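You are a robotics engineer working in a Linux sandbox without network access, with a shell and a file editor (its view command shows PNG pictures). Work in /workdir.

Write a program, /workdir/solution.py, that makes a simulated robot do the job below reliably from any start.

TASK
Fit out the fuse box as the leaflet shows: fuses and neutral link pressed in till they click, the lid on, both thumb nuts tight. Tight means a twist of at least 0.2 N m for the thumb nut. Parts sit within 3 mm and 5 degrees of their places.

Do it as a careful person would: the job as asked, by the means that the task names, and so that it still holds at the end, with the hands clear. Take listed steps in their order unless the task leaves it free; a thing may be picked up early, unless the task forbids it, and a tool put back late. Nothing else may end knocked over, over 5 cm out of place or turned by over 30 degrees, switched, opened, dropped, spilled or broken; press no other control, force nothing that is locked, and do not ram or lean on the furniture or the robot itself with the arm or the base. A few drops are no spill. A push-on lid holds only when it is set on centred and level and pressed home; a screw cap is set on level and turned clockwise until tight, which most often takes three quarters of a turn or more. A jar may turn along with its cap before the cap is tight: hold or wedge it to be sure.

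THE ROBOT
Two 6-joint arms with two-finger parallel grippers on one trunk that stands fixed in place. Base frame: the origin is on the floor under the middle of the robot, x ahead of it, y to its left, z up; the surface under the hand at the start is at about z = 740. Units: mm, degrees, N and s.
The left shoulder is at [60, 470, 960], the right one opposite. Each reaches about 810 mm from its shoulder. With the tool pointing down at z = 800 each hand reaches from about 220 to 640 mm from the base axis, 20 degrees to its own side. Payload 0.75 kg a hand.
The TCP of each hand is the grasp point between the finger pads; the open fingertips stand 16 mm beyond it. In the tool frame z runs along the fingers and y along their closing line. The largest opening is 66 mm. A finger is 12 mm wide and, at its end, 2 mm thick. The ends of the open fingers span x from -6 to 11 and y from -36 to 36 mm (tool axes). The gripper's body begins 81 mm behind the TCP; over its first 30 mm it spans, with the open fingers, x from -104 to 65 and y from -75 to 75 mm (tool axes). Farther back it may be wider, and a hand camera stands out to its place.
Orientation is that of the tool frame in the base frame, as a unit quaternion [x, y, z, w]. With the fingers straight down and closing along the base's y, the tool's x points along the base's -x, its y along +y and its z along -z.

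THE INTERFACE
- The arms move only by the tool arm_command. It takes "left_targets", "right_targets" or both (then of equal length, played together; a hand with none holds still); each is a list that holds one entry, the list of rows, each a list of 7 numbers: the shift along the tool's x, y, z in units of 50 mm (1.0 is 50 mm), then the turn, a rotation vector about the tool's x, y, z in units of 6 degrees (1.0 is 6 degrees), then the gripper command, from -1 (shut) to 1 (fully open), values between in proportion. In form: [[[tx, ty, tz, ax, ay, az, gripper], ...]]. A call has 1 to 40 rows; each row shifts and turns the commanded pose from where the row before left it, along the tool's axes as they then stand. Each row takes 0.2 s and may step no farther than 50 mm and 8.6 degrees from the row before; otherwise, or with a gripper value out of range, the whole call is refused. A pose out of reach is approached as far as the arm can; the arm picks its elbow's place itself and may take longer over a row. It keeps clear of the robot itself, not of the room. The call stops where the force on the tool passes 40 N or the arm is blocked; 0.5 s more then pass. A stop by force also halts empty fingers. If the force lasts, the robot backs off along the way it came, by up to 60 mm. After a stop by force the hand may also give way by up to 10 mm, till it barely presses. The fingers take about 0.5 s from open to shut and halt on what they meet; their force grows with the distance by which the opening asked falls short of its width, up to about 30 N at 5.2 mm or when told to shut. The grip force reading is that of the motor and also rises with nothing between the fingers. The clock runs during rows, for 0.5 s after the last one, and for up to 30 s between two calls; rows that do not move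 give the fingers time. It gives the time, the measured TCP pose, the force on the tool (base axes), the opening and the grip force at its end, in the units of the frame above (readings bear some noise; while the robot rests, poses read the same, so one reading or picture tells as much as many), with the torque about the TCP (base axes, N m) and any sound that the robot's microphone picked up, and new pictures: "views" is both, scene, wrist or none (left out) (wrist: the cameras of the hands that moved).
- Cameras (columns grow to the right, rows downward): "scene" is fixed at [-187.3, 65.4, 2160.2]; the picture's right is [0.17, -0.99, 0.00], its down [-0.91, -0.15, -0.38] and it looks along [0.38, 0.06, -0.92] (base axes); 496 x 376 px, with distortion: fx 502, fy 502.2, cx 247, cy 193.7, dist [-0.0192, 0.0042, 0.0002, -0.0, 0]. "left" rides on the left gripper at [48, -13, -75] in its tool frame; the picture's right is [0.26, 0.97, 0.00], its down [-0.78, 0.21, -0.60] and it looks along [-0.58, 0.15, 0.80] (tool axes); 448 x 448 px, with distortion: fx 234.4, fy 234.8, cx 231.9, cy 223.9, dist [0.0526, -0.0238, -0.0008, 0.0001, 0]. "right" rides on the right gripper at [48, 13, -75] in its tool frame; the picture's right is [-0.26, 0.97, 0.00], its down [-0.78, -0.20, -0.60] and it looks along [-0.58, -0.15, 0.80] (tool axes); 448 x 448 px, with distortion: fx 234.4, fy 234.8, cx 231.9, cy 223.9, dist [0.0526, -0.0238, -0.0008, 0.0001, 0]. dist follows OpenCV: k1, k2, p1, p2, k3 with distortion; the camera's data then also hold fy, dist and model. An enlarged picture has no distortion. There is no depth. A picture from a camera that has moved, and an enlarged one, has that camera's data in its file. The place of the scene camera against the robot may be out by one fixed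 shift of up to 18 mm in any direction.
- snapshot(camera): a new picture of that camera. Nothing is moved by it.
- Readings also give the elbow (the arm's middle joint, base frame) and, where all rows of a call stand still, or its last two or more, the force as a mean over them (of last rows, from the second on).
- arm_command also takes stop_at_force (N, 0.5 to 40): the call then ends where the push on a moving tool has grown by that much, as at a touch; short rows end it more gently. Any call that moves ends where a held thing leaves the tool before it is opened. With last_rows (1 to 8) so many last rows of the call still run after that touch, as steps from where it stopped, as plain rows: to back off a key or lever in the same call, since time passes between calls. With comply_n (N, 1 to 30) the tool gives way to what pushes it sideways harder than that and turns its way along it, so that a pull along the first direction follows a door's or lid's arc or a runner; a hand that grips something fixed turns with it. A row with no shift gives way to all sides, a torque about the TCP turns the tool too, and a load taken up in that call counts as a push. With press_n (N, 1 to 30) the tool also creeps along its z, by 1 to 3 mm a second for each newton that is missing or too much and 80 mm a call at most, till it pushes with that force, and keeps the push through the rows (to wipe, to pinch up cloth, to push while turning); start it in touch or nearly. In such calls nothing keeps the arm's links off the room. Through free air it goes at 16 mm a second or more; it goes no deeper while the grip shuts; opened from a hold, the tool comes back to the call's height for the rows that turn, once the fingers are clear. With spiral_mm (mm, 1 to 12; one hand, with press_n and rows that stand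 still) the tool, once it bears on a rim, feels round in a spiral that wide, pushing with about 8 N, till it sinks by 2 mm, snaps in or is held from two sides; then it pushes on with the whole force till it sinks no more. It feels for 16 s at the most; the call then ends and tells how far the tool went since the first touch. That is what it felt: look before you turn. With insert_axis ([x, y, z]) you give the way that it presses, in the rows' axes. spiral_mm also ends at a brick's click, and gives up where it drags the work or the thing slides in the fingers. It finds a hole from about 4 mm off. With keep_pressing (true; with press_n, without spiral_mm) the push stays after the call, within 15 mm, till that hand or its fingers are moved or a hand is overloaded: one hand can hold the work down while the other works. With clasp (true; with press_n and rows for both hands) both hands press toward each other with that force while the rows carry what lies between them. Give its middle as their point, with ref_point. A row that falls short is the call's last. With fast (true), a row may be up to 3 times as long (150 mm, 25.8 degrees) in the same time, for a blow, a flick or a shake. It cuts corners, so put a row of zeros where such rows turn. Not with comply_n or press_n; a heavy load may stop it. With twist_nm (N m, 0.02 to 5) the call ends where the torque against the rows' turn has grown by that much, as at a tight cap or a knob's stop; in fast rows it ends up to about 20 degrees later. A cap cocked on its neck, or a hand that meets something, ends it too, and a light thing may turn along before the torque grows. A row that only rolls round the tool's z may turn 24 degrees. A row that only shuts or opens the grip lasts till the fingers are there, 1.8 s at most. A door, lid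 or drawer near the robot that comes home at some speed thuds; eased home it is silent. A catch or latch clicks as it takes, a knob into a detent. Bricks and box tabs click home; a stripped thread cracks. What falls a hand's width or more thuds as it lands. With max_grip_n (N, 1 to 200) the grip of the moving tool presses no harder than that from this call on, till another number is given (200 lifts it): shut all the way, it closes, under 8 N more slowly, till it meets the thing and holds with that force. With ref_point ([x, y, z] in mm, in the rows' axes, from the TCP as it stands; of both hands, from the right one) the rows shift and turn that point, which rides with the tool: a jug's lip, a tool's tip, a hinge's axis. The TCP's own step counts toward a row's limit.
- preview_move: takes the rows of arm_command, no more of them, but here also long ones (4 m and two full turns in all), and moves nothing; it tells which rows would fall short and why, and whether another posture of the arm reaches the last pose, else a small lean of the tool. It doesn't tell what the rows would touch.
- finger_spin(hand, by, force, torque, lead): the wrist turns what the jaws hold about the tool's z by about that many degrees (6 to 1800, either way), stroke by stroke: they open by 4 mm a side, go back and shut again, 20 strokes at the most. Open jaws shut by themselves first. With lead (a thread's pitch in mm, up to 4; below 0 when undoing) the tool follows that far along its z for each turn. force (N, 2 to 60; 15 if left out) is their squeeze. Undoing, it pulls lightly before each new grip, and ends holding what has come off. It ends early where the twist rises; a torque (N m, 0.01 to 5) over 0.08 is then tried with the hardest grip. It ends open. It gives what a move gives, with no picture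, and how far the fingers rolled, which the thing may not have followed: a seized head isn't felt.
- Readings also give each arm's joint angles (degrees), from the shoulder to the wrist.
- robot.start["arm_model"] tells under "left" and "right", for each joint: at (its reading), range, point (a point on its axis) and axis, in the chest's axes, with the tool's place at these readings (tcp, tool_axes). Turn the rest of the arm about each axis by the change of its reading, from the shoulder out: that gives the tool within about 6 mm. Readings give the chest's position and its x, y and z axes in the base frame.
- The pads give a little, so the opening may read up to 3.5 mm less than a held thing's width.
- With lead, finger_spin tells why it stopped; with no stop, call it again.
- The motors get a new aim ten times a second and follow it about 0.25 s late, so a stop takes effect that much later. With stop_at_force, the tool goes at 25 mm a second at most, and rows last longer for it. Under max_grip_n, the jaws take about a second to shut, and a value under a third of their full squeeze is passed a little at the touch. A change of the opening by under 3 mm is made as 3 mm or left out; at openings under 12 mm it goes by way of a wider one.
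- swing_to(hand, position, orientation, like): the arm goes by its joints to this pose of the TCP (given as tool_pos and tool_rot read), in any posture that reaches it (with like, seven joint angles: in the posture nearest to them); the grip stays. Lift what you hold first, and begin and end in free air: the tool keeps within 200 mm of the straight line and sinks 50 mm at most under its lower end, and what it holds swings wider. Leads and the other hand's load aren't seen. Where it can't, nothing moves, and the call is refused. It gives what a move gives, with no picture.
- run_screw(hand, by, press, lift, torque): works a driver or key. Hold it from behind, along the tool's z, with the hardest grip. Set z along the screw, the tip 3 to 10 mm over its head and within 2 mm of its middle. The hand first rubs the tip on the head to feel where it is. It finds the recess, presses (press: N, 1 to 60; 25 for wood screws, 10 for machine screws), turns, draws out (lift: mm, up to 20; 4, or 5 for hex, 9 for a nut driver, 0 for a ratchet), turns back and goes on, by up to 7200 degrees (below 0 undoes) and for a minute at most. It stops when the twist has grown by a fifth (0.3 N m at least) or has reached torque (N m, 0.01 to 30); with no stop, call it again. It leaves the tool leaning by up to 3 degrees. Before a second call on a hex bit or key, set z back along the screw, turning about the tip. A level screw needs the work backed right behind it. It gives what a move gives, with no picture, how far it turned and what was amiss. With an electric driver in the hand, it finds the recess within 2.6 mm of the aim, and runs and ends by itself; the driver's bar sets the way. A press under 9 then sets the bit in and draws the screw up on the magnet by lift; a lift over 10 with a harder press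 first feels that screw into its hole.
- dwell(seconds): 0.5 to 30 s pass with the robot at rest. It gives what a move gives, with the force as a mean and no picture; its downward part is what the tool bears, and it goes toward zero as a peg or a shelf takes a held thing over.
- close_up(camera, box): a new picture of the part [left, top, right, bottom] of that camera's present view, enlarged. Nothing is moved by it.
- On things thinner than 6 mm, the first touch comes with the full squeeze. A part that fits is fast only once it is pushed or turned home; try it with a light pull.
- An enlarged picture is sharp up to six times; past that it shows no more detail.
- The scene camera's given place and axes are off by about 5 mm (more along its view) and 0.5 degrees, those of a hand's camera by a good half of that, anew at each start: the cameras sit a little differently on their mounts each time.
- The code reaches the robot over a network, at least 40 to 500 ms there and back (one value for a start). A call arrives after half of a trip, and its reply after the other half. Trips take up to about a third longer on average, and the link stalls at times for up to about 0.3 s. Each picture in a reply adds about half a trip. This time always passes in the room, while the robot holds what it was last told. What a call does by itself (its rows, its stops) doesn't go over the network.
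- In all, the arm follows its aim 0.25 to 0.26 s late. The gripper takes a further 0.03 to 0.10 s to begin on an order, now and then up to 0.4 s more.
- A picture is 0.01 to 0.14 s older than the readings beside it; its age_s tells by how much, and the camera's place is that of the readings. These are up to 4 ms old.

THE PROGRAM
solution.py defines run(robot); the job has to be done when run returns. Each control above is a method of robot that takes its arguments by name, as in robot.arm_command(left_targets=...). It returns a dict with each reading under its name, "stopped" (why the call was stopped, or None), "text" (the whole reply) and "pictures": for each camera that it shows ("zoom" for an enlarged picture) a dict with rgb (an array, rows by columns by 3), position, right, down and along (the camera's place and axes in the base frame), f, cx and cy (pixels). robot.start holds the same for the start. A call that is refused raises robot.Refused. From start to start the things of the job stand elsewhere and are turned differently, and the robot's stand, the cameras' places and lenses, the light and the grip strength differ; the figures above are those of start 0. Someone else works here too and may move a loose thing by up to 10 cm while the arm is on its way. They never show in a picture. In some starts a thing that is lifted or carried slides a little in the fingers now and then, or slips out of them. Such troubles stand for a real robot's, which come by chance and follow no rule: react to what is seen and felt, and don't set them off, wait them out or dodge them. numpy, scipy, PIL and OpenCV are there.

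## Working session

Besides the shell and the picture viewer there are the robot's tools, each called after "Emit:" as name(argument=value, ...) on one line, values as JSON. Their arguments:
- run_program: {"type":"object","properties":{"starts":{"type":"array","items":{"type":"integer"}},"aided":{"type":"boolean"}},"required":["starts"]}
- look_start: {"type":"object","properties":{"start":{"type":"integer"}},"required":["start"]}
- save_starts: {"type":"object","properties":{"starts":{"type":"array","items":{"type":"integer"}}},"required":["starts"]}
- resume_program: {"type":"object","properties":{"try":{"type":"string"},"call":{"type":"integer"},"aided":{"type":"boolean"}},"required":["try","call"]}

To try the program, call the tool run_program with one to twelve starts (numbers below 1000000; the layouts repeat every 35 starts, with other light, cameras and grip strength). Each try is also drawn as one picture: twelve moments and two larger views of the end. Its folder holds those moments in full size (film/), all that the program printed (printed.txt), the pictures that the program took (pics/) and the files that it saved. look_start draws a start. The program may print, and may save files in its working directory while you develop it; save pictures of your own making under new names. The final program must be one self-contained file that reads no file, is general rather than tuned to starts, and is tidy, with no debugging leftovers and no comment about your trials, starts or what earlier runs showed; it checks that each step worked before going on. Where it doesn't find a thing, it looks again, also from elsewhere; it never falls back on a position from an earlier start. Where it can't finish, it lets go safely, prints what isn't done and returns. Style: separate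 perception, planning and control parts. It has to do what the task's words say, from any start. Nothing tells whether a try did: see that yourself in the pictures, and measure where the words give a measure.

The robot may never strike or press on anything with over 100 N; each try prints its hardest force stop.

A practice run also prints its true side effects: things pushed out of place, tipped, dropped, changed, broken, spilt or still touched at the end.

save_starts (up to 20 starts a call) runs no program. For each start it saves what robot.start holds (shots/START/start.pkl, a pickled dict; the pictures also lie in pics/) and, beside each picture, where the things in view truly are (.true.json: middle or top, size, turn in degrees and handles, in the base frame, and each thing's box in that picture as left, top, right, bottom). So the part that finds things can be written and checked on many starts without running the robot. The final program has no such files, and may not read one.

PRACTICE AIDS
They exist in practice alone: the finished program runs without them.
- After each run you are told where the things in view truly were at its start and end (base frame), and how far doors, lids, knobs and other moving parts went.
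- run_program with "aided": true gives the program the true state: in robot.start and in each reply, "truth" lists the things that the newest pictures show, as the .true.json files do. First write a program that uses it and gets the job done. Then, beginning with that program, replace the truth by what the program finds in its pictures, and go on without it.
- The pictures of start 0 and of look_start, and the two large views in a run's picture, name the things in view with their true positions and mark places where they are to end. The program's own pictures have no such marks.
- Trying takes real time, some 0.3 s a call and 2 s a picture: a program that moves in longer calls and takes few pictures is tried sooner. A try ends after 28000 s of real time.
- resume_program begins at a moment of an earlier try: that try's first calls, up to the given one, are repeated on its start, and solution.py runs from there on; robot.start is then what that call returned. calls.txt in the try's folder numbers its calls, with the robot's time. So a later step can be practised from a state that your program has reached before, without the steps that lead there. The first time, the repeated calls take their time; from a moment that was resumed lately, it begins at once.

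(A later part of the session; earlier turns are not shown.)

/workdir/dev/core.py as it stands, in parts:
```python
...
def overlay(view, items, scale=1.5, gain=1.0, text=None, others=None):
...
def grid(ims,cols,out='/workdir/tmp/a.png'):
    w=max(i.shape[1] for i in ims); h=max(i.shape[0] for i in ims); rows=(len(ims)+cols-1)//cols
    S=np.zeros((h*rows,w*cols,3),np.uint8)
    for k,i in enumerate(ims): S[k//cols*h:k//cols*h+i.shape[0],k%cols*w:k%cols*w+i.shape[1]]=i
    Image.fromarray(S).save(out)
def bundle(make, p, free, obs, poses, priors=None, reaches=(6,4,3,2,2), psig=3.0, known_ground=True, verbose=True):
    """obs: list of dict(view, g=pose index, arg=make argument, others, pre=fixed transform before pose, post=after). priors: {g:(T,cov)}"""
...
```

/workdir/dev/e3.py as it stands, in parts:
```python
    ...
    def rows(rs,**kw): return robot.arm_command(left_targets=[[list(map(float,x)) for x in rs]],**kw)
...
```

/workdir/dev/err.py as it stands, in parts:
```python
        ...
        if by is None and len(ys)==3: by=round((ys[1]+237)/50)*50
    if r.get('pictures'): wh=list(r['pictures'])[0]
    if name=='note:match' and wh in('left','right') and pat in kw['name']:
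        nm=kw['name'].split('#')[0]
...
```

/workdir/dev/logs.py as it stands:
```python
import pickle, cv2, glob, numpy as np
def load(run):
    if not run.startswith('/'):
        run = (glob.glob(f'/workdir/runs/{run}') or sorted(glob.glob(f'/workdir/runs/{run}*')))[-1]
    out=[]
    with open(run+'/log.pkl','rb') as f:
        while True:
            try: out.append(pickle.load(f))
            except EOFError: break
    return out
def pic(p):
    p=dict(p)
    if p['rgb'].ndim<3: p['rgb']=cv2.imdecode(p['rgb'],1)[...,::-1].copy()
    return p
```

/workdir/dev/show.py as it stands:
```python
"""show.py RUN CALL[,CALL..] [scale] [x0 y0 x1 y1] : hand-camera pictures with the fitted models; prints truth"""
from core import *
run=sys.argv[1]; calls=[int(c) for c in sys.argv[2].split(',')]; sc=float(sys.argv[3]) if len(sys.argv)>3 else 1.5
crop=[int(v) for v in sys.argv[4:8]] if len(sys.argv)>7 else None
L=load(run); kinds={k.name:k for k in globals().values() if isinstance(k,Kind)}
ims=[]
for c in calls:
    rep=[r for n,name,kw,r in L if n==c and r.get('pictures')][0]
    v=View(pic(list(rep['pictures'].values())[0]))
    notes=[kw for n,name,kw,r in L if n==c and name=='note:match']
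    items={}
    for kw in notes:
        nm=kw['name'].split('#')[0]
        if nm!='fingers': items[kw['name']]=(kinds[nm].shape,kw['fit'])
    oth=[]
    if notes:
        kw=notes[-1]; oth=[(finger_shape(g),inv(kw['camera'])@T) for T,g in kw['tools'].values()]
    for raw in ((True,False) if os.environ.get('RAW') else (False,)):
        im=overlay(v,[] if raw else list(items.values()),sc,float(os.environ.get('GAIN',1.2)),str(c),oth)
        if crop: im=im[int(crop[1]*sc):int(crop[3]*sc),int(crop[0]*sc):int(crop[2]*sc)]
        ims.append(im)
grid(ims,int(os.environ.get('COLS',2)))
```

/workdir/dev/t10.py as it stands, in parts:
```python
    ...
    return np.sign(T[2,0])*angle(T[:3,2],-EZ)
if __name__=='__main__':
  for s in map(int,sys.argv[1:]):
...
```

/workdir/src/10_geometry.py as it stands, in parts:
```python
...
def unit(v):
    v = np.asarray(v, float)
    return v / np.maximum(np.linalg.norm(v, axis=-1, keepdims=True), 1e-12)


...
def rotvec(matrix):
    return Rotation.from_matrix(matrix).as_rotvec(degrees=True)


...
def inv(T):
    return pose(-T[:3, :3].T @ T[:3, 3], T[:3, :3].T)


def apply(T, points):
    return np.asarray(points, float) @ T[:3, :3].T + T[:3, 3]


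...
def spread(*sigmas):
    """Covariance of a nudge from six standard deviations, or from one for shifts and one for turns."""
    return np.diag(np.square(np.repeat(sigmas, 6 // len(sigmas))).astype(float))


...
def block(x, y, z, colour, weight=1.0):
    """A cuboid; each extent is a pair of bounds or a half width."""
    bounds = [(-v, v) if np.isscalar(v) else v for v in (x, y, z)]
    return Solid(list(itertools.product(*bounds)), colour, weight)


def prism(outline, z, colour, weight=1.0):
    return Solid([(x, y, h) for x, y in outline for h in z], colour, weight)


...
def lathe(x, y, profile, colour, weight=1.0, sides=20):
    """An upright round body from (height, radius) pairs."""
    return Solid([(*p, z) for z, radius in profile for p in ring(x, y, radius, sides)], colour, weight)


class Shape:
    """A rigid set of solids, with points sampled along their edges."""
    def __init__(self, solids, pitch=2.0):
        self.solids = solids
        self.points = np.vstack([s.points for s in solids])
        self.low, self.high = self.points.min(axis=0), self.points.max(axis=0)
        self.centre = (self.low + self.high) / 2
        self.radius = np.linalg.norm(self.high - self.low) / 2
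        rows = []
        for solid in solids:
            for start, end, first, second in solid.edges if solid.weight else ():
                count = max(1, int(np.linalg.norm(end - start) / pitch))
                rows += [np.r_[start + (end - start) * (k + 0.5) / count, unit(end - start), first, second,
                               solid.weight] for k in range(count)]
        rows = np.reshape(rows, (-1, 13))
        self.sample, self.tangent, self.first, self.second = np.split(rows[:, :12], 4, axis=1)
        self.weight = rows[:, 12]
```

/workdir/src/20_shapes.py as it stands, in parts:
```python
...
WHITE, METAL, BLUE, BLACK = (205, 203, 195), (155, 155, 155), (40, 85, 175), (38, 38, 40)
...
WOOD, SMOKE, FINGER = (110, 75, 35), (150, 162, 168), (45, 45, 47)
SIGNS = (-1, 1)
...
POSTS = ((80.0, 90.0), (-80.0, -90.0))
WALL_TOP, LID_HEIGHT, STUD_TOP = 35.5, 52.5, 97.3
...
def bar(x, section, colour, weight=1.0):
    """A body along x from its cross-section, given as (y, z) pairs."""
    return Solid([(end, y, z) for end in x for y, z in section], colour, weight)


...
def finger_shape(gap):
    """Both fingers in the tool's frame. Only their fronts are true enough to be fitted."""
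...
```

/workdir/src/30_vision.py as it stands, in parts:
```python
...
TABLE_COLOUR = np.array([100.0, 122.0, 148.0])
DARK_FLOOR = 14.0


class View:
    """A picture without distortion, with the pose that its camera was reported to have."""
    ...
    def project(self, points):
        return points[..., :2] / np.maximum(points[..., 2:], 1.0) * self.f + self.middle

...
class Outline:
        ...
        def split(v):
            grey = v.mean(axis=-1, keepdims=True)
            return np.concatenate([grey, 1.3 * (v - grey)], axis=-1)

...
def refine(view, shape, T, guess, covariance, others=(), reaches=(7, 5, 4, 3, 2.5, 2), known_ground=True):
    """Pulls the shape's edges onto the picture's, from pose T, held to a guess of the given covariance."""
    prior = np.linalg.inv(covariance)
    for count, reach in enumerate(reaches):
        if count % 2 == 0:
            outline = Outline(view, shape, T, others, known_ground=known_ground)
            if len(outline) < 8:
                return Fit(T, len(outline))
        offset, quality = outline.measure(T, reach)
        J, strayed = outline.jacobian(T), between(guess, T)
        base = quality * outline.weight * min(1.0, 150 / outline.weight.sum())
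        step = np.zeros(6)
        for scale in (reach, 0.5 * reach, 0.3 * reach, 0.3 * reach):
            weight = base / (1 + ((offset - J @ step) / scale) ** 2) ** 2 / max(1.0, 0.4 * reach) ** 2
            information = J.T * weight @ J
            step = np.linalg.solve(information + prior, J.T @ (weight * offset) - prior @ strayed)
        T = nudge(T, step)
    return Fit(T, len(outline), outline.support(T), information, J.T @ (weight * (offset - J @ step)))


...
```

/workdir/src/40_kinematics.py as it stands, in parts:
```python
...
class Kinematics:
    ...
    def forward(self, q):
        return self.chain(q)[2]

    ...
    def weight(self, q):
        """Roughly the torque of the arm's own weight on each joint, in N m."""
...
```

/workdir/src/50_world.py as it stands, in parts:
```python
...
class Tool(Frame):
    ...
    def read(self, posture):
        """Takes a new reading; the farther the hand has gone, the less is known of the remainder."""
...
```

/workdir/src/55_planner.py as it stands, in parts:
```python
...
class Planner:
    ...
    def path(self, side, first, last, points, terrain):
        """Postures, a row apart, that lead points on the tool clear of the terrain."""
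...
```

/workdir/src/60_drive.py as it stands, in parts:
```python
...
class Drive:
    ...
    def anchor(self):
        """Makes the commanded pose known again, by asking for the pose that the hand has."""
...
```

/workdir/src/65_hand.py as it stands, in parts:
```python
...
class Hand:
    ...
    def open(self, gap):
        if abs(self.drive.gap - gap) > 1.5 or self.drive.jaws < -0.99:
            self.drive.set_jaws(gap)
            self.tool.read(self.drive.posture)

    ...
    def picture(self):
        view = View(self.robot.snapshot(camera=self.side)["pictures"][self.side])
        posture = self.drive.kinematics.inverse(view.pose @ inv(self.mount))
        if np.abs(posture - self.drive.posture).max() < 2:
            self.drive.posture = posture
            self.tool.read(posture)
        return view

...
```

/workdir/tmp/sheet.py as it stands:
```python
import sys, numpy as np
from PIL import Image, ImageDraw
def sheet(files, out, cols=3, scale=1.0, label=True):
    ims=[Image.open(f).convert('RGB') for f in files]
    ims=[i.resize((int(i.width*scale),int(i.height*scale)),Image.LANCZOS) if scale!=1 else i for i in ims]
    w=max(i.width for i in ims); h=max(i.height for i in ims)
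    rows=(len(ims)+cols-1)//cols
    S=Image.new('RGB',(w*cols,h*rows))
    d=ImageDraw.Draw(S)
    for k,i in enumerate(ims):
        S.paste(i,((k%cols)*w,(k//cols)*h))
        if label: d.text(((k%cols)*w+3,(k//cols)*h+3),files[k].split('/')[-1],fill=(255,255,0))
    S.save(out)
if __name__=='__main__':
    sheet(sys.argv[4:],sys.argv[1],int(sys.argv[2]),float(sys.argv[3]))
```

```bash
cd /workdir && sed -n '/FIT/,$p' runs/011_start8/dev.txt | cut -c1-170 | sed -n '1,62p'; python3 - <<'EOF'
import sys; sys.path.insert(0,'dev')
from logs import load
L=load('011_start8')
for t in L[0][3]['truth']: print({k:v for k,v in t.items() if k in('name','size','foot_top_z','handles')})
EOF
```

```text
  46   184s FIT left lid lean 0 q [ 41.   33.1  82.1   1.9  65.4 -47.7] offsets [ 0.9 -0.3  0.4 -1.9 -0.6 -1.4]
  47   193s     l rows 17 at [418.7 144.2 923.4] miss [-3.  -0.1 -1.8  0.3  0.5 -0.2] F [-4.8  3.6 -4.8] gap 15.6  
  48   195s       see  lid#5              sup 0.73 n 457 d [ 0.4 -0.8  0.1 -1.4 -0.   0.1]
  49   198s     l rows  1 at [422.1 143.9 923.3] miss [ 0.6  0.5  0.1 -0.2 -0.2 -0.1] F [ 2.4 -1.9 -2. ] gap 15.6  
  50   202s     l rows  6 at [421.9 143.5 895.8] miss [ 0.4  0.1 -2.6  0.4  0.1 -0.2] F [-2.4  1.1 -5. ] gap 15.6  
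  51   206s     l rows  6 at [421.1 142.6 867.7] miss [-0.4 -0.8 -1.1  0.   0.1  0.1] F [-3.5  2.9 -4.5] gap 15.6  
  52   208s       see  lid#5              sup 0.72 n 457 d [ 0.   0.7 -0.1  0.8  0.1  0. ]
  53   212s     l rows  1 at [421.2 143.4 863.5] miss [-0.2 -0.5 -3.4  0.2  0.2  0.1] F [ 2.  -3.2 -4.8] gap 15.6  
  54   215s     l rows  1 at [421.2 145.2 863.6] miss [-0.2  1.3 -3.3  0.2  0.4  0.1] F [-0.5 -0.1 -6.2] gap 15.6  
  55   217s     l rows  1 at [420.7 144.1 867.2] miss [-0.8  0.2  0.3  0.1 -0.   0.1] F [-1.9  1.3 -4.4] gap 15.6  
  56   220s     l rows  1 at [421.1 143.7 867.4] miss [-0.3 -0.2  0.5  0.  -0.1  0.1] F [-1.1  0.7 -5.2] gap 15.6  
  57   223s     l rows  3 at [421.2 145.5 863.3] miss [-0.3  1.6  0.9  0.2  0.2 -0.1] F [-5.   4.8 -4.8] gap 15.6 push [-0. -0. -1.] 
  58   226s     l rows  3 at [421.7 144.1 858.7] miss [ 0.3  0.3  0.4 -0.  -0.1 -0.1] F [ 1.5 -1.3 -4. ] gap 15.6 push [-0. -0. -1.] 
  59   230s     l rows  3 at [421.8 143.6 855.5] miss [ 0.4 -0.3  1.8 -0.3 -0.3 -0.1] F [-4.5  2.8 -4.1] gap 15.6 push [-0. -0. -1.] 
  60   234s     l rows  3 at [422.3 143.2 855.2] miss [ 0.9 -0.7  2.8 -0.3 -0.1 -0.2] F [-0.3  0.7 -3. ] gap 15.6 push [-0. -0. -1.] 
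  61   237s     l rows  3 at [422.9 142.9 855. ] miss [ 1.5 -1.   2.6 -0.3 -0.2 -0.2] F [ 4.7 -3.7  3.9] gap 15.6 push [-0. -0. -5.] 
  62   241s     l rows  3 at [422.9 142.9 855. ] miss [ 1.5 -1.   2.5 -0.3 -0.4 -0.4] F [ 3.2 -3.7  7.2] gap 15.6 push [-0. -0. -9.] 
  63   245s     l rows  3 at [422.8 142.9 855. ] miss [ 1.4 -1.   2.5 -0.3 -0.4 -0.4] F [ 4.1 -2.6  9. ] gap 15.6 push [ -0.  -0. -13.] 
  64   250s     l rows  3 at [422.8 143.  854.9] miss [ 1.4 -0.9  2.4 -0.4 -0.5 -0.4] F [ 3.6 -3.5 12.9] gap 15.6 push [ -0.  -0. -17.] 
  65   254s     l rows  3 at [422.9 142.9 854.8] miss [ 1.5 -1.   2.3 -0.2 -0.2 -0.4] F [ 5.8 -4.9 20.4] gap 15.6 push [ -0.  -0. -21.] 
  66   258s     l rows  3 at [423.  142.9 854.8] miss [ 1.6 -1.   2.3 -0.3 -0.3 -0.4] F [ 0.2 -0.4 22.2] gap 15.6 push [ -0.  -0. -25.] 
  67   262s     l rows  3 at [423.  142.8 854.7] miss [ 1.6 -1.   2.2 -0.3 -0.5 -0.4] F [ 5.1 -4.5 25.5] gap 15.6 push [ -0.  -0. -29.] 
  68   267s     l rows  3 at [422.8 143.4 856.1] miss [-0.2  0.5  1.4  0.2  0.2 -0. ] F [-4.4  4.3 -5.5] gap 15.6  
  68   267s   release left
  69   269s   withdraw left
  70   271s     l rows  4 at [424.6 141.8 886.5] miss [ 2.  -1.   5.1 -0.4 -0.4 -0.2] F [-0.9  0.8 -1.7] gap 20.6  
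  71   273s       see  lid#5              sup 0.71 n 505 d [ 1.3 -0.5  0.1  0.   0.1  0.1]
  72   275s TAKE right thumb nut#8 [ 440.1 -280.9  750. ] width 27 lean -15 q [  20.1   35.   100.6   18.7   46.8 -109.7]
  72   275s   park left
  73   284s     l rows 29 at [ 219.3  758.9 1100.8] miss [-0.8 -1.1  0.8  0.2  0.   0.1] F [-0.8 -3.3 -4.1] gap 20.6  
  75   295s     r rows 33 at [ 445.8 -292.   844.7] miss [-1.7  2.   0.2  0.1  0.2 -0. ] F [-1.3 -0.3 -1.6] gap 41.0  
  76   297s       see  thumb nut#8        sup 0.76 n 125 d [ 0.2  1.3 -0.9  0.   0.1 -0. ]
  76   297s       see  fuse box#2         sup 0.39 n  46 d [-1.7  0.   2.   0.1 -0.1  0.2]
  77   300s     r rows  7 at [ 440.4 -280.7  786.6] miss [-0.3  0.4  1.1  0.1 -0.  -0.1] F [-1.7 -0.1 -0.8] gap 41.0  
  78   301s       see  thumb nut#8        sup 0.73 n 123 d [ 0.1  1.5 -1.4 -0.  -0.  -2.5]
  79   303s     r rows  1 at [ 441.4 -281.2  784.8] miss [ 0.5 -0.3 -0.7 -0.1  0.   0.2] F [ 1.4  1.1 -1.8] gap 41.0  
  80   306s     r rows  4 at [ 440.  -281.3  767.4] miss [-0.8 -0.4  1.1 -0.1  0.2  0.3] F [-2.4 -0.6  0.3] gap 41.0  
  81   307s     r rows  1 at [ 441.3 -280.7  766. ] miss [ 0.4  0.3 -0.3  0.  -0.2 -0.2] F [ 2.1  1.8 -1. ] gap 41.0  
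  82   310s    shut 24.1
  82   310s   withdraw right
  83   314s     r rows  3 at [ 440.4 -280.4  785.5] miss [-0.9  0.2 -0.6 -0.1  0.3  0.1] F [-2.4 -1.1 -2.2] gap 24.1  
  83   314s   put_down right
  84   326s     r rows 24 at [209.2 101.2 818.9] miss [-0.9  1.6 18.3  0.3 -0.1 -0.3] F [0.4 1.1 2.1] gap 24.0  
  85   327s       see  thumb nut#8        sup 0.60 n  88 d [ 0.3  1.2 -2.2 -1.   0.2 -0. ]
  85   328s       see+ thumb nut#8        sup 0.59 n  87 d [ 0.4  1.5 -2.6 -0.8  0.   0. ]
  85   328s       see  fuse box#2         sup 0.49 n 112 d [-1.2 -1.4 -0.2  0.2 -0.1 -0.1]
  86   332s     r rows  5 at [209.5  99.3 816.6] miss [-0.1  1.  17.9 -1.5  0.2 -0.1] F [-0.2  0.7  1.7] gap 24.0  
  86   332s TROUBLE the place on the table isn't free
  86   332s   recover
  86   332s   withdraw right
  87   336s     r rows  3 at [209.2  99.  845. ] miss [-0.1 -0.3  8.1 -2.6  0.7 -0. ] F [ 2.5 10.9 -0.5] gap 24.0  
  87   336s   survey
  87   336s   park left
  87   336s   park right
  89   357s     r rows 41 at [ 218.5 -751.  1151.4] miss [-1.   9.2 52.  -3.   0.8 -0.2] F [ 1.4 -0.8  1. ] gap 24.0  
 101   372s       see  leaflet#0          sup 0.87 n 197 d [-0.7  2.2  2.  -0.6  0.5 -0.2]
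 101   372s       see  rack#1             sup 0.70 n 519 d [-0.1  0.6  0.7 -0.4  0.  -0.1]
 101   372s       see  green cover#3      sup 0.71 n 627 d [-0.2 -0.6 -0.1 -0.1  0.2  0. ]
 101   372s       see  yellow cover#4     sup 0.86 n 671 d [ 0.6 -0.3  0.2 -0.  -0.   0.1]
 101   372s       see  neutral link#6     sup 0.79 n 394 d [-0.6  0.2 -1.4 -0.   0.   0.5]
 101   372s       see  thumb nut#7        sup 0.83 n 127 d [-0.2  0.3 -0.3 -0.  -0.   0.2]
 101   372s       see  fuse#9             sup 0.71 n 632 d [ 0.3 -0.2 -0.7 -0.1  0.2  0.2]
{'name': 'wide grommet', 'size': [54.0, 18.0, 26.0], 'foot_top_z': [740.0, 765.0]}
{'name': 'narrow grommet', 'size': [38.0, 18.0, 26.0], 'foot_top_z': [740.0, 765.0]}
{'name': 'narrow grommet', 'size': [38.0, 18.0, 26.0], 'foot_top_z': [740.0, 765.0]}
{'name': 'partition', 'size': [3.0, 88.0, 66.0], 'foot_top_z': [746.0, 812.0]}
{'name': 'partition', 'size': [3.0, 88.0, 66.0], 'foot_top_z': [746.0, 812.0]}
{'name': 'partition', 'size': [3.0, 88.0, 66.0], 'foot_top_z': [746.0, 812.0]}
{'name': 'terminal cover', 'size': [164.0, 20.0, 24.0], 'foot_top_z': [740.0, 764.0]}
{'name': 'terminal cover', 'size': [164.0, 20.0, 24.0], 'foot_top_z': [740.0, 764.0]}
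{'name': 'box lid', 'size': [212.0, 190.0, 76.0], 'foot_top_z': [740.0, 816.0]}
{'name': 'blade fuse', 'size': [29.0, 78.0, 48.0], 'foot_top_z': [740.0, 769.0]}
{'name': 'blade fuse', 'size': [29.0, 78.0, 48.0], 'foot_top_z': [740.0, 769.0]}
{'name': 'blade fuse', 'size': [29.0, 78.0, 48.0], 'foot_top_z': [740.0, 769.0]}
{'name': 'neutral link', 'size': [22.0, 78.0, 48.0], 'foot_top_z': [740.0, 762.0]}
{'name': 'thumb nut', 'size': [27.0, 27.0, 20.0], 'foot_top_z': [740.0, 760.0]}
{'name': 'thumb nut', 'size': [27.0, 27.0, 20.0], 'foot_top_z': [740.0, 760.0]}
```

```bash
cd /workdir/dev && python3 - <<'EOF'
from core import *
L=load('011_start8')
for n,name,kw,r in L:
    if n in (84,86,87) and name=='arm_command': print(n,r['stopped'],[l for l in r['text'].split('\n') if 'right' in l and ('joint' in l or 'pos' in l) or not any(k in l for k in('left','right','chest','clock'))])
EOF
python3 show.py 011_start8 41,52,71,85 1.6 && cp ../tmp/a.png ../tmp/b.png && RAW=1 python3 show.py 011_start1 35 4 140 100 320 280
```

```text
84 None ['right_tool_pos: [207.1, 108.9, 817.7]', 'right_joint angles: [74.7, 47.6, 0.0, 63.8, 3.7, 52.3, -14.5]', "right joints allow a turn about the tool's z of: [0.0, -160.0]"]
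86 None ['right_tool_pos: [206.6, 106.6, 815.1]', 'right_joint angles: [74.7, 47.7, 0.0, 63.8, 3.7, 52.9, -14.5]', "right joints allow a turn about the tool's z of: [0.0, -20.0]"]
87 None ['right_tool_pos: [206.6, 106.4, 843.2]', 'right_joint angles: [74.7, 47.4, 0.0, 58.3, 3.4, 61.3, -13.8]', "right joints allow a turn about the tool's z of: [180.0, -160.0]"]
```

View /workdir/tmp/b.png

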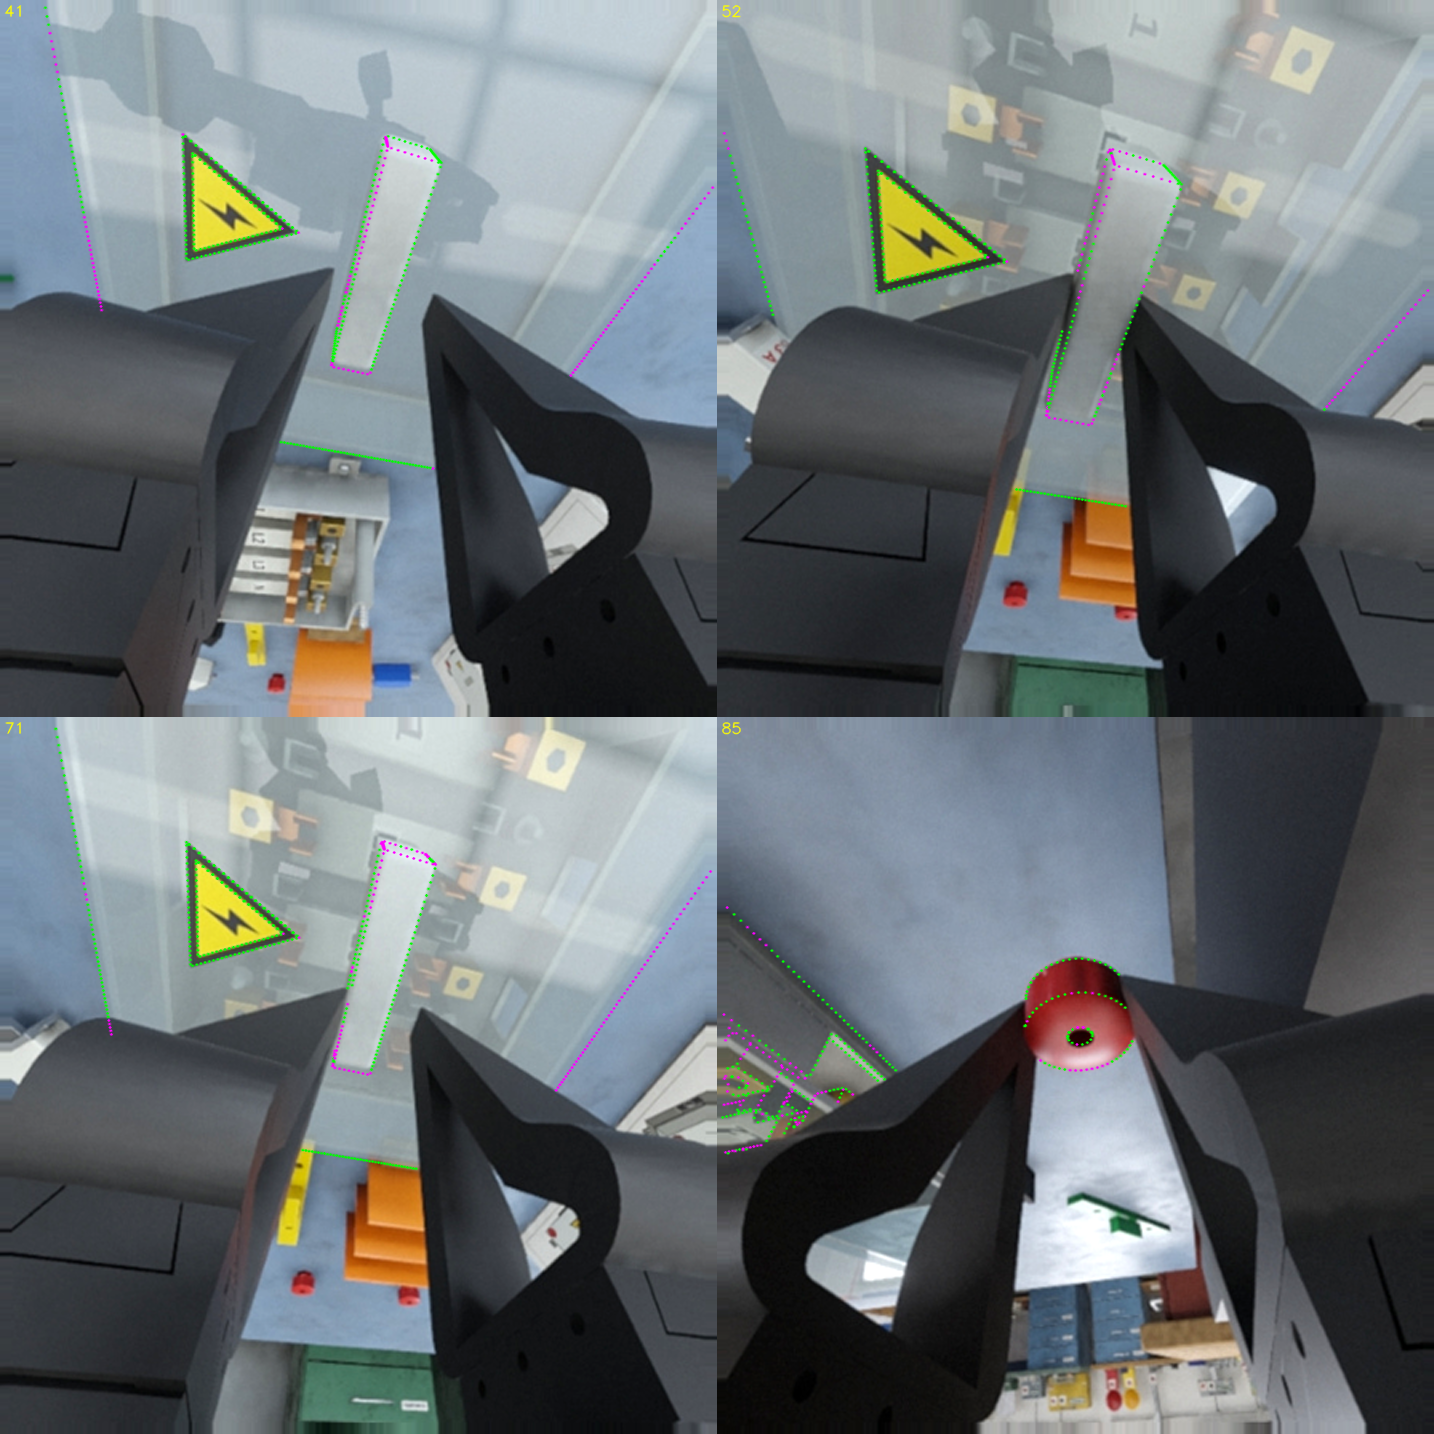

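View /workdir/tmp/a.png

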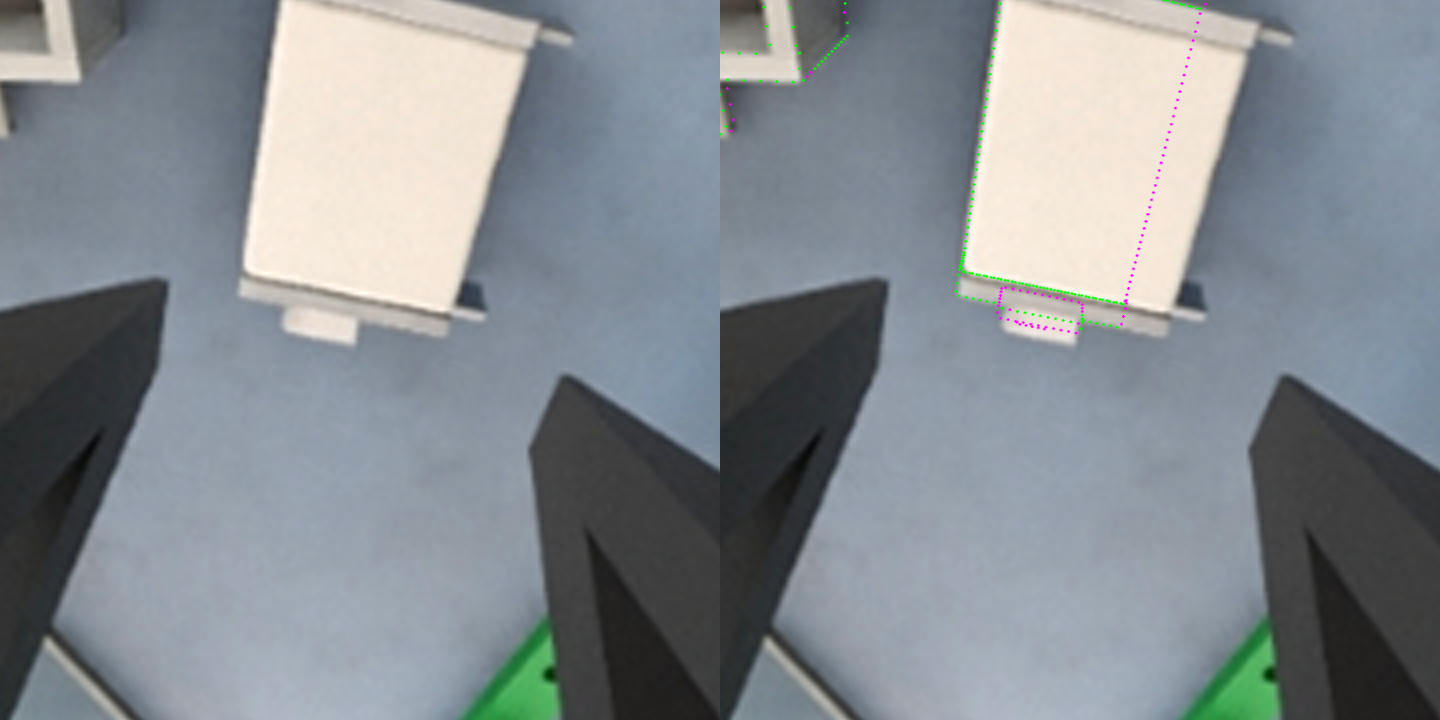

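```bash
cd /workdir && cat > dev/s_probe.py <<'EOF'
hand=job.hands['right']; d=hand.drive; K=d.kinematics
d.anchor()
def prev(q):
    qs=np.linspace(d.posture,q,5)[1:]
    last=d.command; rows=[]
    for T in K.forward(qs):
        row=inv(last)@T; last=T
        rows.append([*(row[:3,3]/50).tolist(),*(rotvec(row[:3,:3])/6).tolist(),1.0])
    return robot.preview_move(right_targets=[rows])['text']
out=open('probe.txt','w')
for q0 in (60,66,72,78,84):
    for q1,q2 in ((10,110),(20,120),(30,90),(40,70),(50,64),(58,50)):
        q=np.array([q0,q1,q2,0,170-q1-q2,0.])
        t=prev(q)
        print(q0,q1,q2,K.forward(q)[:3,3],t.replace('\n',' | ')[:330],file=out,flush=True)
EOF
echo '{"script":"/workdir/dev/s_probe.py"}' > dev/cfg.json; python3 tmp/sheet.py tmp/a.png 2 1.4 runs/011_start8/film/*0[89]*.png 2>/dev/null; ls runs/011_start8/film
```

```text
00_0s.png
01_16s.png
02_46s.png
03_73s.png
04_103s.png
05_130s.png
06_145s.png
07_179s.png
08_210s.png
09_254s.png
10_273s.png
11_301s.png
```

Emit:
run_program(starts=[0], aided=true)

```text
start 0: the program ran to its end; ended at 15 s after 31 calls; force stops 0; side effects: none; picture: runs/012_start0/film.png
truly, at the start (base frame, mm): wide grommet middle [249.0, 221.0, 753.0], turned 95.0 degrees; narrow grommet middle [536.0, 386.0, 753.0], turned -31.0 degrees; narrow grommet middle [240.0, 114.0, 753.0], turned -75.0 degrees; partition middle [513.0, 58.0, 779.0], turned -90.0 degrees; partition middle [513.0, 13.0, 779.0], turned -90.0 degrees; partition middle [513.0, -29.0, 779.0], turned -90.0 degrees; terminal cover middle [346.0, -277.0, 752.0], turned -4.0 degrees; terminal cover middle [243.0, 390.0, 752.0], turned 118.0 degrees; box lid middle [548.0, 611.0, 778.0], turned -94.0 degrees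; blade fuse middle [419.0, -23.0, 754.0], turned -17.0 degrees; blade fuse middle [343.0, 57.0, 754.0], turned -168.0 degrees; blade fuse middle [315.0, -29.0, 754.0], turned 89.0 degrees; neutral link middle [291.0, -120.0, 751.0], turned 144.0 degrees; thumb nut middle [492.0, -103.0, 750.0], turned 29.0 degrees; thumb nut middle [504.0, -196.0, 750.0], turned -104.0 degrees; leaflet middle [714.0, 134.0, 873.0], turned -91.0 degrees
truly, at the end (base frame, mm): wide grommet middle [249.0, 221.0, 753.0], turned 95.0 degrees; narrow grommet middle [536.0, 386.0, 753.0], turned -31.0 degrees; narrow grommet middle [240.0, 114.0, 753.0], turned -75.0 degrees; partition middle [513.0, 58.0, 779.0], turned -90.0 degrees; partition middle [513.0, 13.0, 779.0], turned -90.0 degrees; partition middle [513.0, -29.0, 779.0], turned -90.0 degrees; terminal cover middle [346.0, -277.0, 752.0], turned -4.0 degrees; terminal cover middle [243.0, 390.0, 752.0], turned 118.0 degrees; box lid middle [548.0, 611.0, 778.0], turned -94.0 degrees; blade fuse middle [419.0, -23.0, 754.0], turned -17.0 degrees; blade fuse middle [343.0, 57.0, 754.0], turned -168.0 degrees; blade fuse middle [315.0, -29.0, 754.0], turned 89.0 degrees; neutral link middle [291.0, -120.0, 751.0], turned 144.0 degrees; thumb nut middle [492.0, -103.0, 750.0], turned 29.0 degrees; thumb nut middle [504.0, -196.0, 750.0], turned -104.0 degrees; leaflet middle [714.0, 134.0, 873.0], turned -91.0 degrees
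calls 31 real 17 s cpu 1 s
```

```bash
cd /workdir && cat runs/012_start0/probe.txt | cut -c1-260
```

```text
60 10 110 [ 263.  -118.5  898.3] every row is in reach
60 20 120 [ 253.4 -135.1  794.9] every row is in reach
60 30 90 [308.4 -39.9 843.1] every row is in reach
60 40 70 [337.9  11.1 851.9] every row is in reach
60 50 64 [348.7  29.9 788.2] every row is in reach
60 58 50 [363.3  55.1 778.7] every row is in reach
66 10 110 [225.2 -99.2 898.3] every row is in reach
66 20 120 [ 217.4 -116.8  794.9] right hand would fall short: row 4 (row 4: the arm would meet the robot's body; short by 24.0 mm and 6.0 degrees; no clear posture reaches the last pose from here)
66 30 90 [262.1 -16.3 843.1] every row is in reach
66 40 70 [286.1  37.5 851.9] every row is in reach
66 50 64 [294.9  57.4 788.2] every row is in reach
66 58 50 [306.7  83.9 778.7] every row is in reach
72 10 110 [185.5 -84.  898.3] every row is in reach
72 20 120 [ 179.6 -102.3  794.9] right hand would fall short: row 4 (row 4: the arm would meet the robot's body; short by 55.0 mm and 14.0 degrees; no clear posture reaches the last pose from here)
72 30 90 [213.6   2.3 843.1] right hand would fall short: row 4 (row 4: the arm would meet the robot's body; short by 4.0 mm and 1.0 degrees; no clear posture reaches the last pose from here; it does with the tool turned by [-14.0, 26.0, 4.0] degrees about the
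72 40 70 [231.8  58.3 851.9] every row is in reach
72 50 64 [238.5  79.  788.2] right hand would fall short: row 4 (row 4: the arm would meet the robot's body; short by 10.0 mm and 2.0 degrees; no clear posture reaches the last pose from here; it does with the tool turned by [5.0, 14.0, 3.0] degrees about the 
72 58 50 [247.5 106.7 778.7] every row is in reach
78 10 110 [144.5 -73.  898.3] every row is in reach
78 20 120 [140.5 -91.8 794.9] right hand would fall short: row 3, 4 (row 3: the arm would meet the robot's body; short by 13.0 mm and 3.0 degrees; no clear posture reaches the last pose from here)
78 30 90 [163.4  15.7 843.1] right hand would fall short: row 4 (row 4: the arm would meet the robot's body; short by 26.0 mm and 6.0 degrees; no clear posture reaches the last pose from here; it does with the tool turned by [-16.0, 25.0, 4.0] degrees about th
78 40 70 [175.7  73.4 851.9] right hand would fall short: row 4 (row 4: the arm would meet the robot's body; short by 8.0 mm and 2.0 degrees; no clear posture reaches the last pose from here; it does with the tool turned by [3.0, 14.0, 3.0] degrees about the b
78 50 64 [180.2  94.6 788.2] right hand would fall short: row 4 (row 4: the arm would meet the robot's body; short by 68.0 mm and 13.0 degrees; no clear posture reaches the last pose from here)
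78 58 50 [186.2 123.1 778.7] right hand would fall short: row 4 (row 4: the arm would meet the robot's body; short by 68.0 mm and 12.0 degrees; no clear posture reaches the last pose from here)
84 10 110 [102.6 -66.4 898.3] every row is in reach
84 20 120 [100.6 -85.5 794.9] right hand would fall short: row 3, 4 (row 3: the arm would meet the robot's body; short by 35.0 mm and 8.0 degrees; no clear posture reaches the last pose from here)
84 30 90 [112.1  23.9 843.1] right hand would fall short: row 4 (row 4: the arm would meet the robot's body; short by 31.0 mm and 7.0 degrees; no clear posture reaches the last pose from here)
84 40 70 [118.2  82.5 851.9] right hand would fall short: row 4 (row 4: the arm would meet the robot's body; short by 9.0 mm and 2.0 degrees; no clear posture reaches the last pose from here)
84 50 64 [120.5 104.1 788.2] right hand would fall short: row 4 (row 4: the arm would meet the robot's body; short by 120.0 mm and 21.0 degrees; no clear posture reaches the last pose from here)
84 58 50 [123.6 133.  778.7] right hand would fall short: row 4 (row 4: the arm would meet the robot's body; short by 124.0 mm and 21.0 degrees; no clear posture reaches the last pose from here)
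```

```bash
cd /workdir/dev && python3 - <<'EOF'
from core import *
L=load('011_start8')
r=[r for n,name,kw,r in L if name=='snapshot' and 'scene' in r['pictures']][0]
v=View(pic(r['pictures']['scene'])); s=2.8
im=cv2.resize(v.rgb,None,fx=s,fy=s,interpolation=cv2.INTER_CUBIC)
for z,c in ((833,(255,0,0)),):
  for x in (0,100,150,200):
    for y in range(-600,601,100):
        p=(v.project(apply(inv(v.pose),[x,y,z]))+0.5)*s
        cv2.circle(im,tuple(p.astype(int)),2,c,-1)
        if y in(0,): cv2.putText(im,str(x),tuple(p.astype(int)),0,0.5,c)
Image.fromarray(im[400:]).save('../tmp/a.png')
EOF
```

```text
(no output)
```

View /workdir/tmp/a.png

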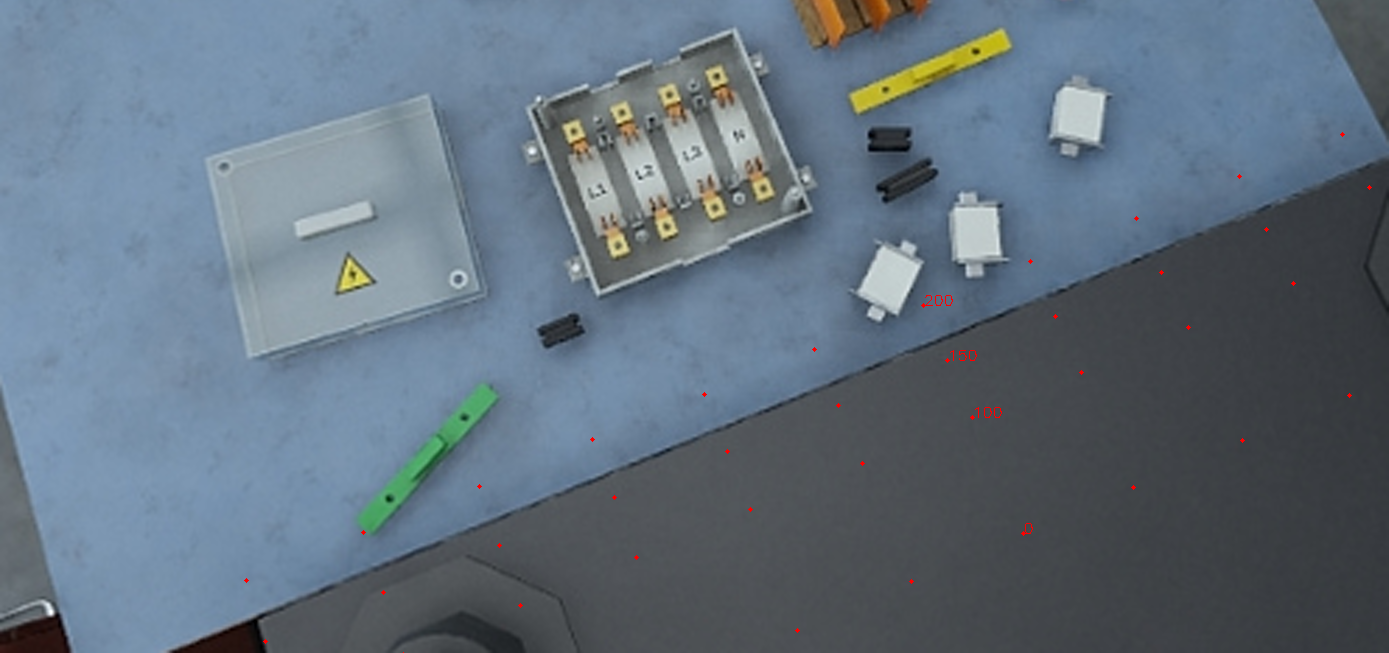

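```bash
cd /workdir
python3 - <<'EOF'
p='src/10_geometry.py'; s=open(p).read()
s=s.replace('''                               solid.weight] for k in range(count)]
        rows = np.reshape(rows, (-1, 13))
        self.sample, self.tangent, self.first, self.second = np.split(rows[:, :12], 4, axis=1)
        self.weight = rows[:, 12]
''','''                               solid.weight, k == 0] for k in range(count)]
        rows = np.reshape(rows, (-1, 14))
        self.sample, self.tangent, self.first, self.second = np.split(rows[:, :12], 4, axis=1)
        self.weight, self.edge = rows[:, 12], np.cumsum(rows[:, 13]).astype(int)
''')
open(p,'w').write(s)
p='src/30_vision.py'; s=open(p).read()
s=s.replace('''        base = quality * outline.weight * min(1.0, 150 / outline.weight.sum())
''','''        edge = shape.edge[outline.index]
        share = outline.weight / (1 + SHARED_ERROR * np.bincount(edge, quality)[edge])
        base = quality * share * min(2.0, 150 / share.sum())
''')
s=s.replace('''DARK_FLOOR = 14.0
''','''DARK_FLOOR = 14.0
SHARED_ERROR = 0.15  # the part of an edge point's variance that all points of its edge have in common
''')
open(p,'w').write(s)
EOF
cat > dev/refit.py <<'EOF'
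from core import *
import core
kinds={k.name:k for k in globals().values() if isinstance(k,Kind)}
tn={'fuse':'blade fuse','green cover':'terminal cover','yellow cover':'terminal cover','lid':'box lid'}
def cases(runs,far=260):
    out=[]
    for run in runs:
        truth=by=None; last=None
        for n,name,kw,r in load(run):
            if 'truth' in r:
                truth=r['truth']; ys=sorted(t['centre'][1] for t in truth if t['name']=='partition')
                if by is None and len(ys)==3: by=round((ys[1]+237)/50)*50
            if r.get('pictures'): wh=list(r['pictures'])[0]; P=r['pictures'][wh]; view=None
            if name=='note:match' and wh in('left','right'):
                nm=kw['name'].split('#')[0]
                if nm in('fingers','fuse box','rack','leaflet') or kw['support']<0.5 or kw['count']<80 or last==(n,kw['name']): continue
                if np.linalg.norm(apply(kw['fit'],kinds[nm].shape.centre))>far: continue
                last=(n,kw['name'])
                box=[T for k,T in kw['things'] if k=='fuse box'][0]; into=inv(kw['camera'])
                c=kinds[nm].shape.centre; f=apply(inv(box)@kw['camera']@kw['fit'],c)
                cand=[np.array(t['centre'])-(423.5,by,740) for t in truth if t['name']==tn.get(nm,nm)]
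                if not cand: continue
                t=min(cand,key=lambda t:np.linalg.norm(t-f))
                if np.linalg.norm(t-f)>6: continue
                me=kw['camera']@kw['guess']
                oth=[(kinds[k].shape,into@T) for k,T in kw['things'] if np.abs(T-me).max()>1e-3]+[(finger_shape(g),into@T) for T,g in kw['tools'].values()]
                view=view or View(pic(P))
                out.append(dict(run=run,n=n,name=nm,view=view,fit=kw['fit'],truth=apply(into@box,t),others=oth,near=np.linalg.norm(t[:2])<260))
    return out
def report(C,shapes={}):
    res={}
    for c in C:
        sh=shapes.get(c['name'],kinds[c['name']].shape)
        f=refine(c['view'],sh,c['fit'],c['fit'],spread(3,3),c['others'],reaches=(4,3,2.5,2))
        e=apply(f.pose,sh.centre)-c['truth']; ray=unit(c['truth'])
        res.setdefault(c['name'],[]).append((e@ray,np.linalg.norm(e-ray*(e@ray)),f.support))
    for k,v in res.items():
        v=np.array(v); print(f"  {k:16s} n {len(v):3d} along {v[:,0].mean():5.2f} ±{v[:,0].std():.2f} across {np.sqrt((v[:,1]**2).mean()):.2f} sup {v[:,2].mean():.2f}")
if __name__=='__main__':
    C=cases(['011_start0','011_start2','011_start8'])
    for rho in (0,0.15,0.5):
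        core.SHARED_ERROR=rho; print(rho); report(C)
EOF
cd dev && python3 refit.py
```

```text
0
  fuse             n   6 along  1.11 ±2.32 across 1.53 sup 0.71
  partition        n  40 along  1.31 ±1.49 across 1.30 sup 0.67
  thumb nut        n   7 along -0.30 ±1.00 across 1.68 sup 0.68
  narrow grommet   n  10 along  2.03 ±0.68 across 1.20 sup 0.77
  green cover      n   5 along  0.33 ±0.47 across 1.11 sup 0.70
  lid              n   5 along -1.29 ±1.38 across 2.59 sup 0.71
0.15
  fuse             n   6 along  0.84 ±1.99 across 1.51 sup 0.71
  partition        n  40 along  0.80 ±1.15 across 1.26 sup 0.67
  thumb nut        n   7 along -0.35 ±0.99 across 1.68 sup 0.68
  narrow grommet   n  10 along  1.38 ±0.62 across 1.19 sup 0.77
  green cover      n   5 along  0.17 ±0.44 across 1.16 sup 0.69
  lid              n   5 along -0.91 ±0.99 across 2.45 sup 0.72
0.5
  fuse             n   6 along  1.10 ±1.47 across 1.46 sup 0.71
  partition        n  40 along  0.69 ±1.00 across 1.23 sup 0.67
  thumb nut        n   7 along -0.44 ±1.06 across 1.68 sup 0.68
  narrow grommet   n  10 along  1.21 ±0.64 across 1.19 sup 0.77
  green cover      n   5 along  0.17 ±0.44 across 1.17 sup 0.69
  lid              n   5 along -0.82 ±0.99 across 2.42 sup 0.71
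```

```bash
cd /workdir && sed -i 's/^SHARED_ERROR = 0.15/SHARED_ERROR = 0.35/' src/30_vision.py && cd dev && cat > f2.py <<'EOF'
from refit import *
C=cases(['011_start0','011_start2','011_start8'],460)
def run(name,make,p,free,reaches=(6,4,3,2,2),sel=lambda c:True):
    cs=[c for c in C if c['name']==name and sel(c)]; cen=kinds[name].shape.centre
    obs=[dict(view=c['view'],g=i,others=c['others']) for i,c in enumerate(cs)]
    pri={}
    for i,c in enumerate(cs):
        T=c['fit'].copy(); T[:3,3]+=c['truth']-apply(T,cen); pri[i]=(T,spread(0.12,0.3))
    print(name,len(cs)); return bundle(make,p,free,obs,[c['fit'] for c in cs],pri,reaches)
def lid(p):
    top=p['top']
    solids=[block(p['X'],p['Y'],(0,top),SMOKE,0.5),block(p['hx'],p['hy'],(top,p['ht']),WHITE)]
    for radius,lift,colour in((p['r1'],0.1,(65,65,60)),(p['r2'],0.2,(215,195,45))):
        corners=[(radius,0),(-radius/2,p['k']*radius),(-radius/2,-p['k']*radius)]
        solids.append(prism(np.array(corners)-(p['tx'],0),(top,top+lift),colour,2.0))
    for x,y in POSTS:
        solids+=[lathe(x,y,((top,7.5),(top+0.1,7.5)),(200,202,200),1.5),lathe(x,y,((top,4.5),(top+0.2,4.5)),(120,130,140),2.0,16)]
    return Shape(solids,1.6)
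p=dict(top=52,X=95,Y=106,hx=7.8,hy=35,ht=76,r1=24.1,r2=18.8,k=0.81,tx=50.9)
p,poses=run('lid',lid,p,['hx','hy','r1','r2','tx'])
cs=[c for c in C if c['name']=='lid']
grid([overlay(c['view'],[(lid(p),T)],1.6,1.1,others=c['others']) for c,T in list(zip(cs,poses))[-4:]],2)
def gr(p):
    flange=((p['w'],0),(p['w'],p['h']),(p['c'],p['h']),(p['g'],p['h']-2.5),(p['g'],2.5),(p['c'],0))
    solids=[bar((-p['L'],p['L']),[(s*y,z) for y,z in flange],BLACK) for s in SIGNS]
    return Shape([*solids,block(p['core'],p['g']-0.05,(0,p['h']),BLACK)],1.0)
run('narrow grommet',gr,dict(w=8.95,h=25.5,c=3.55,g=2.6,L=19,core=14),['w','h','c','g','L','core'],(3,2,2),lambda c:np.linalg.norm(c['truth'])<200)
EOF
python3 f2.py
```

```text
lid 7
hx=7.30, hy=34.85, r1=24.25, r2=19.06, tx=50.63
narrow grommet 10
w=8.71, h=25.53, c=3.56, g=2.38, L=18.88, core=13.97
```

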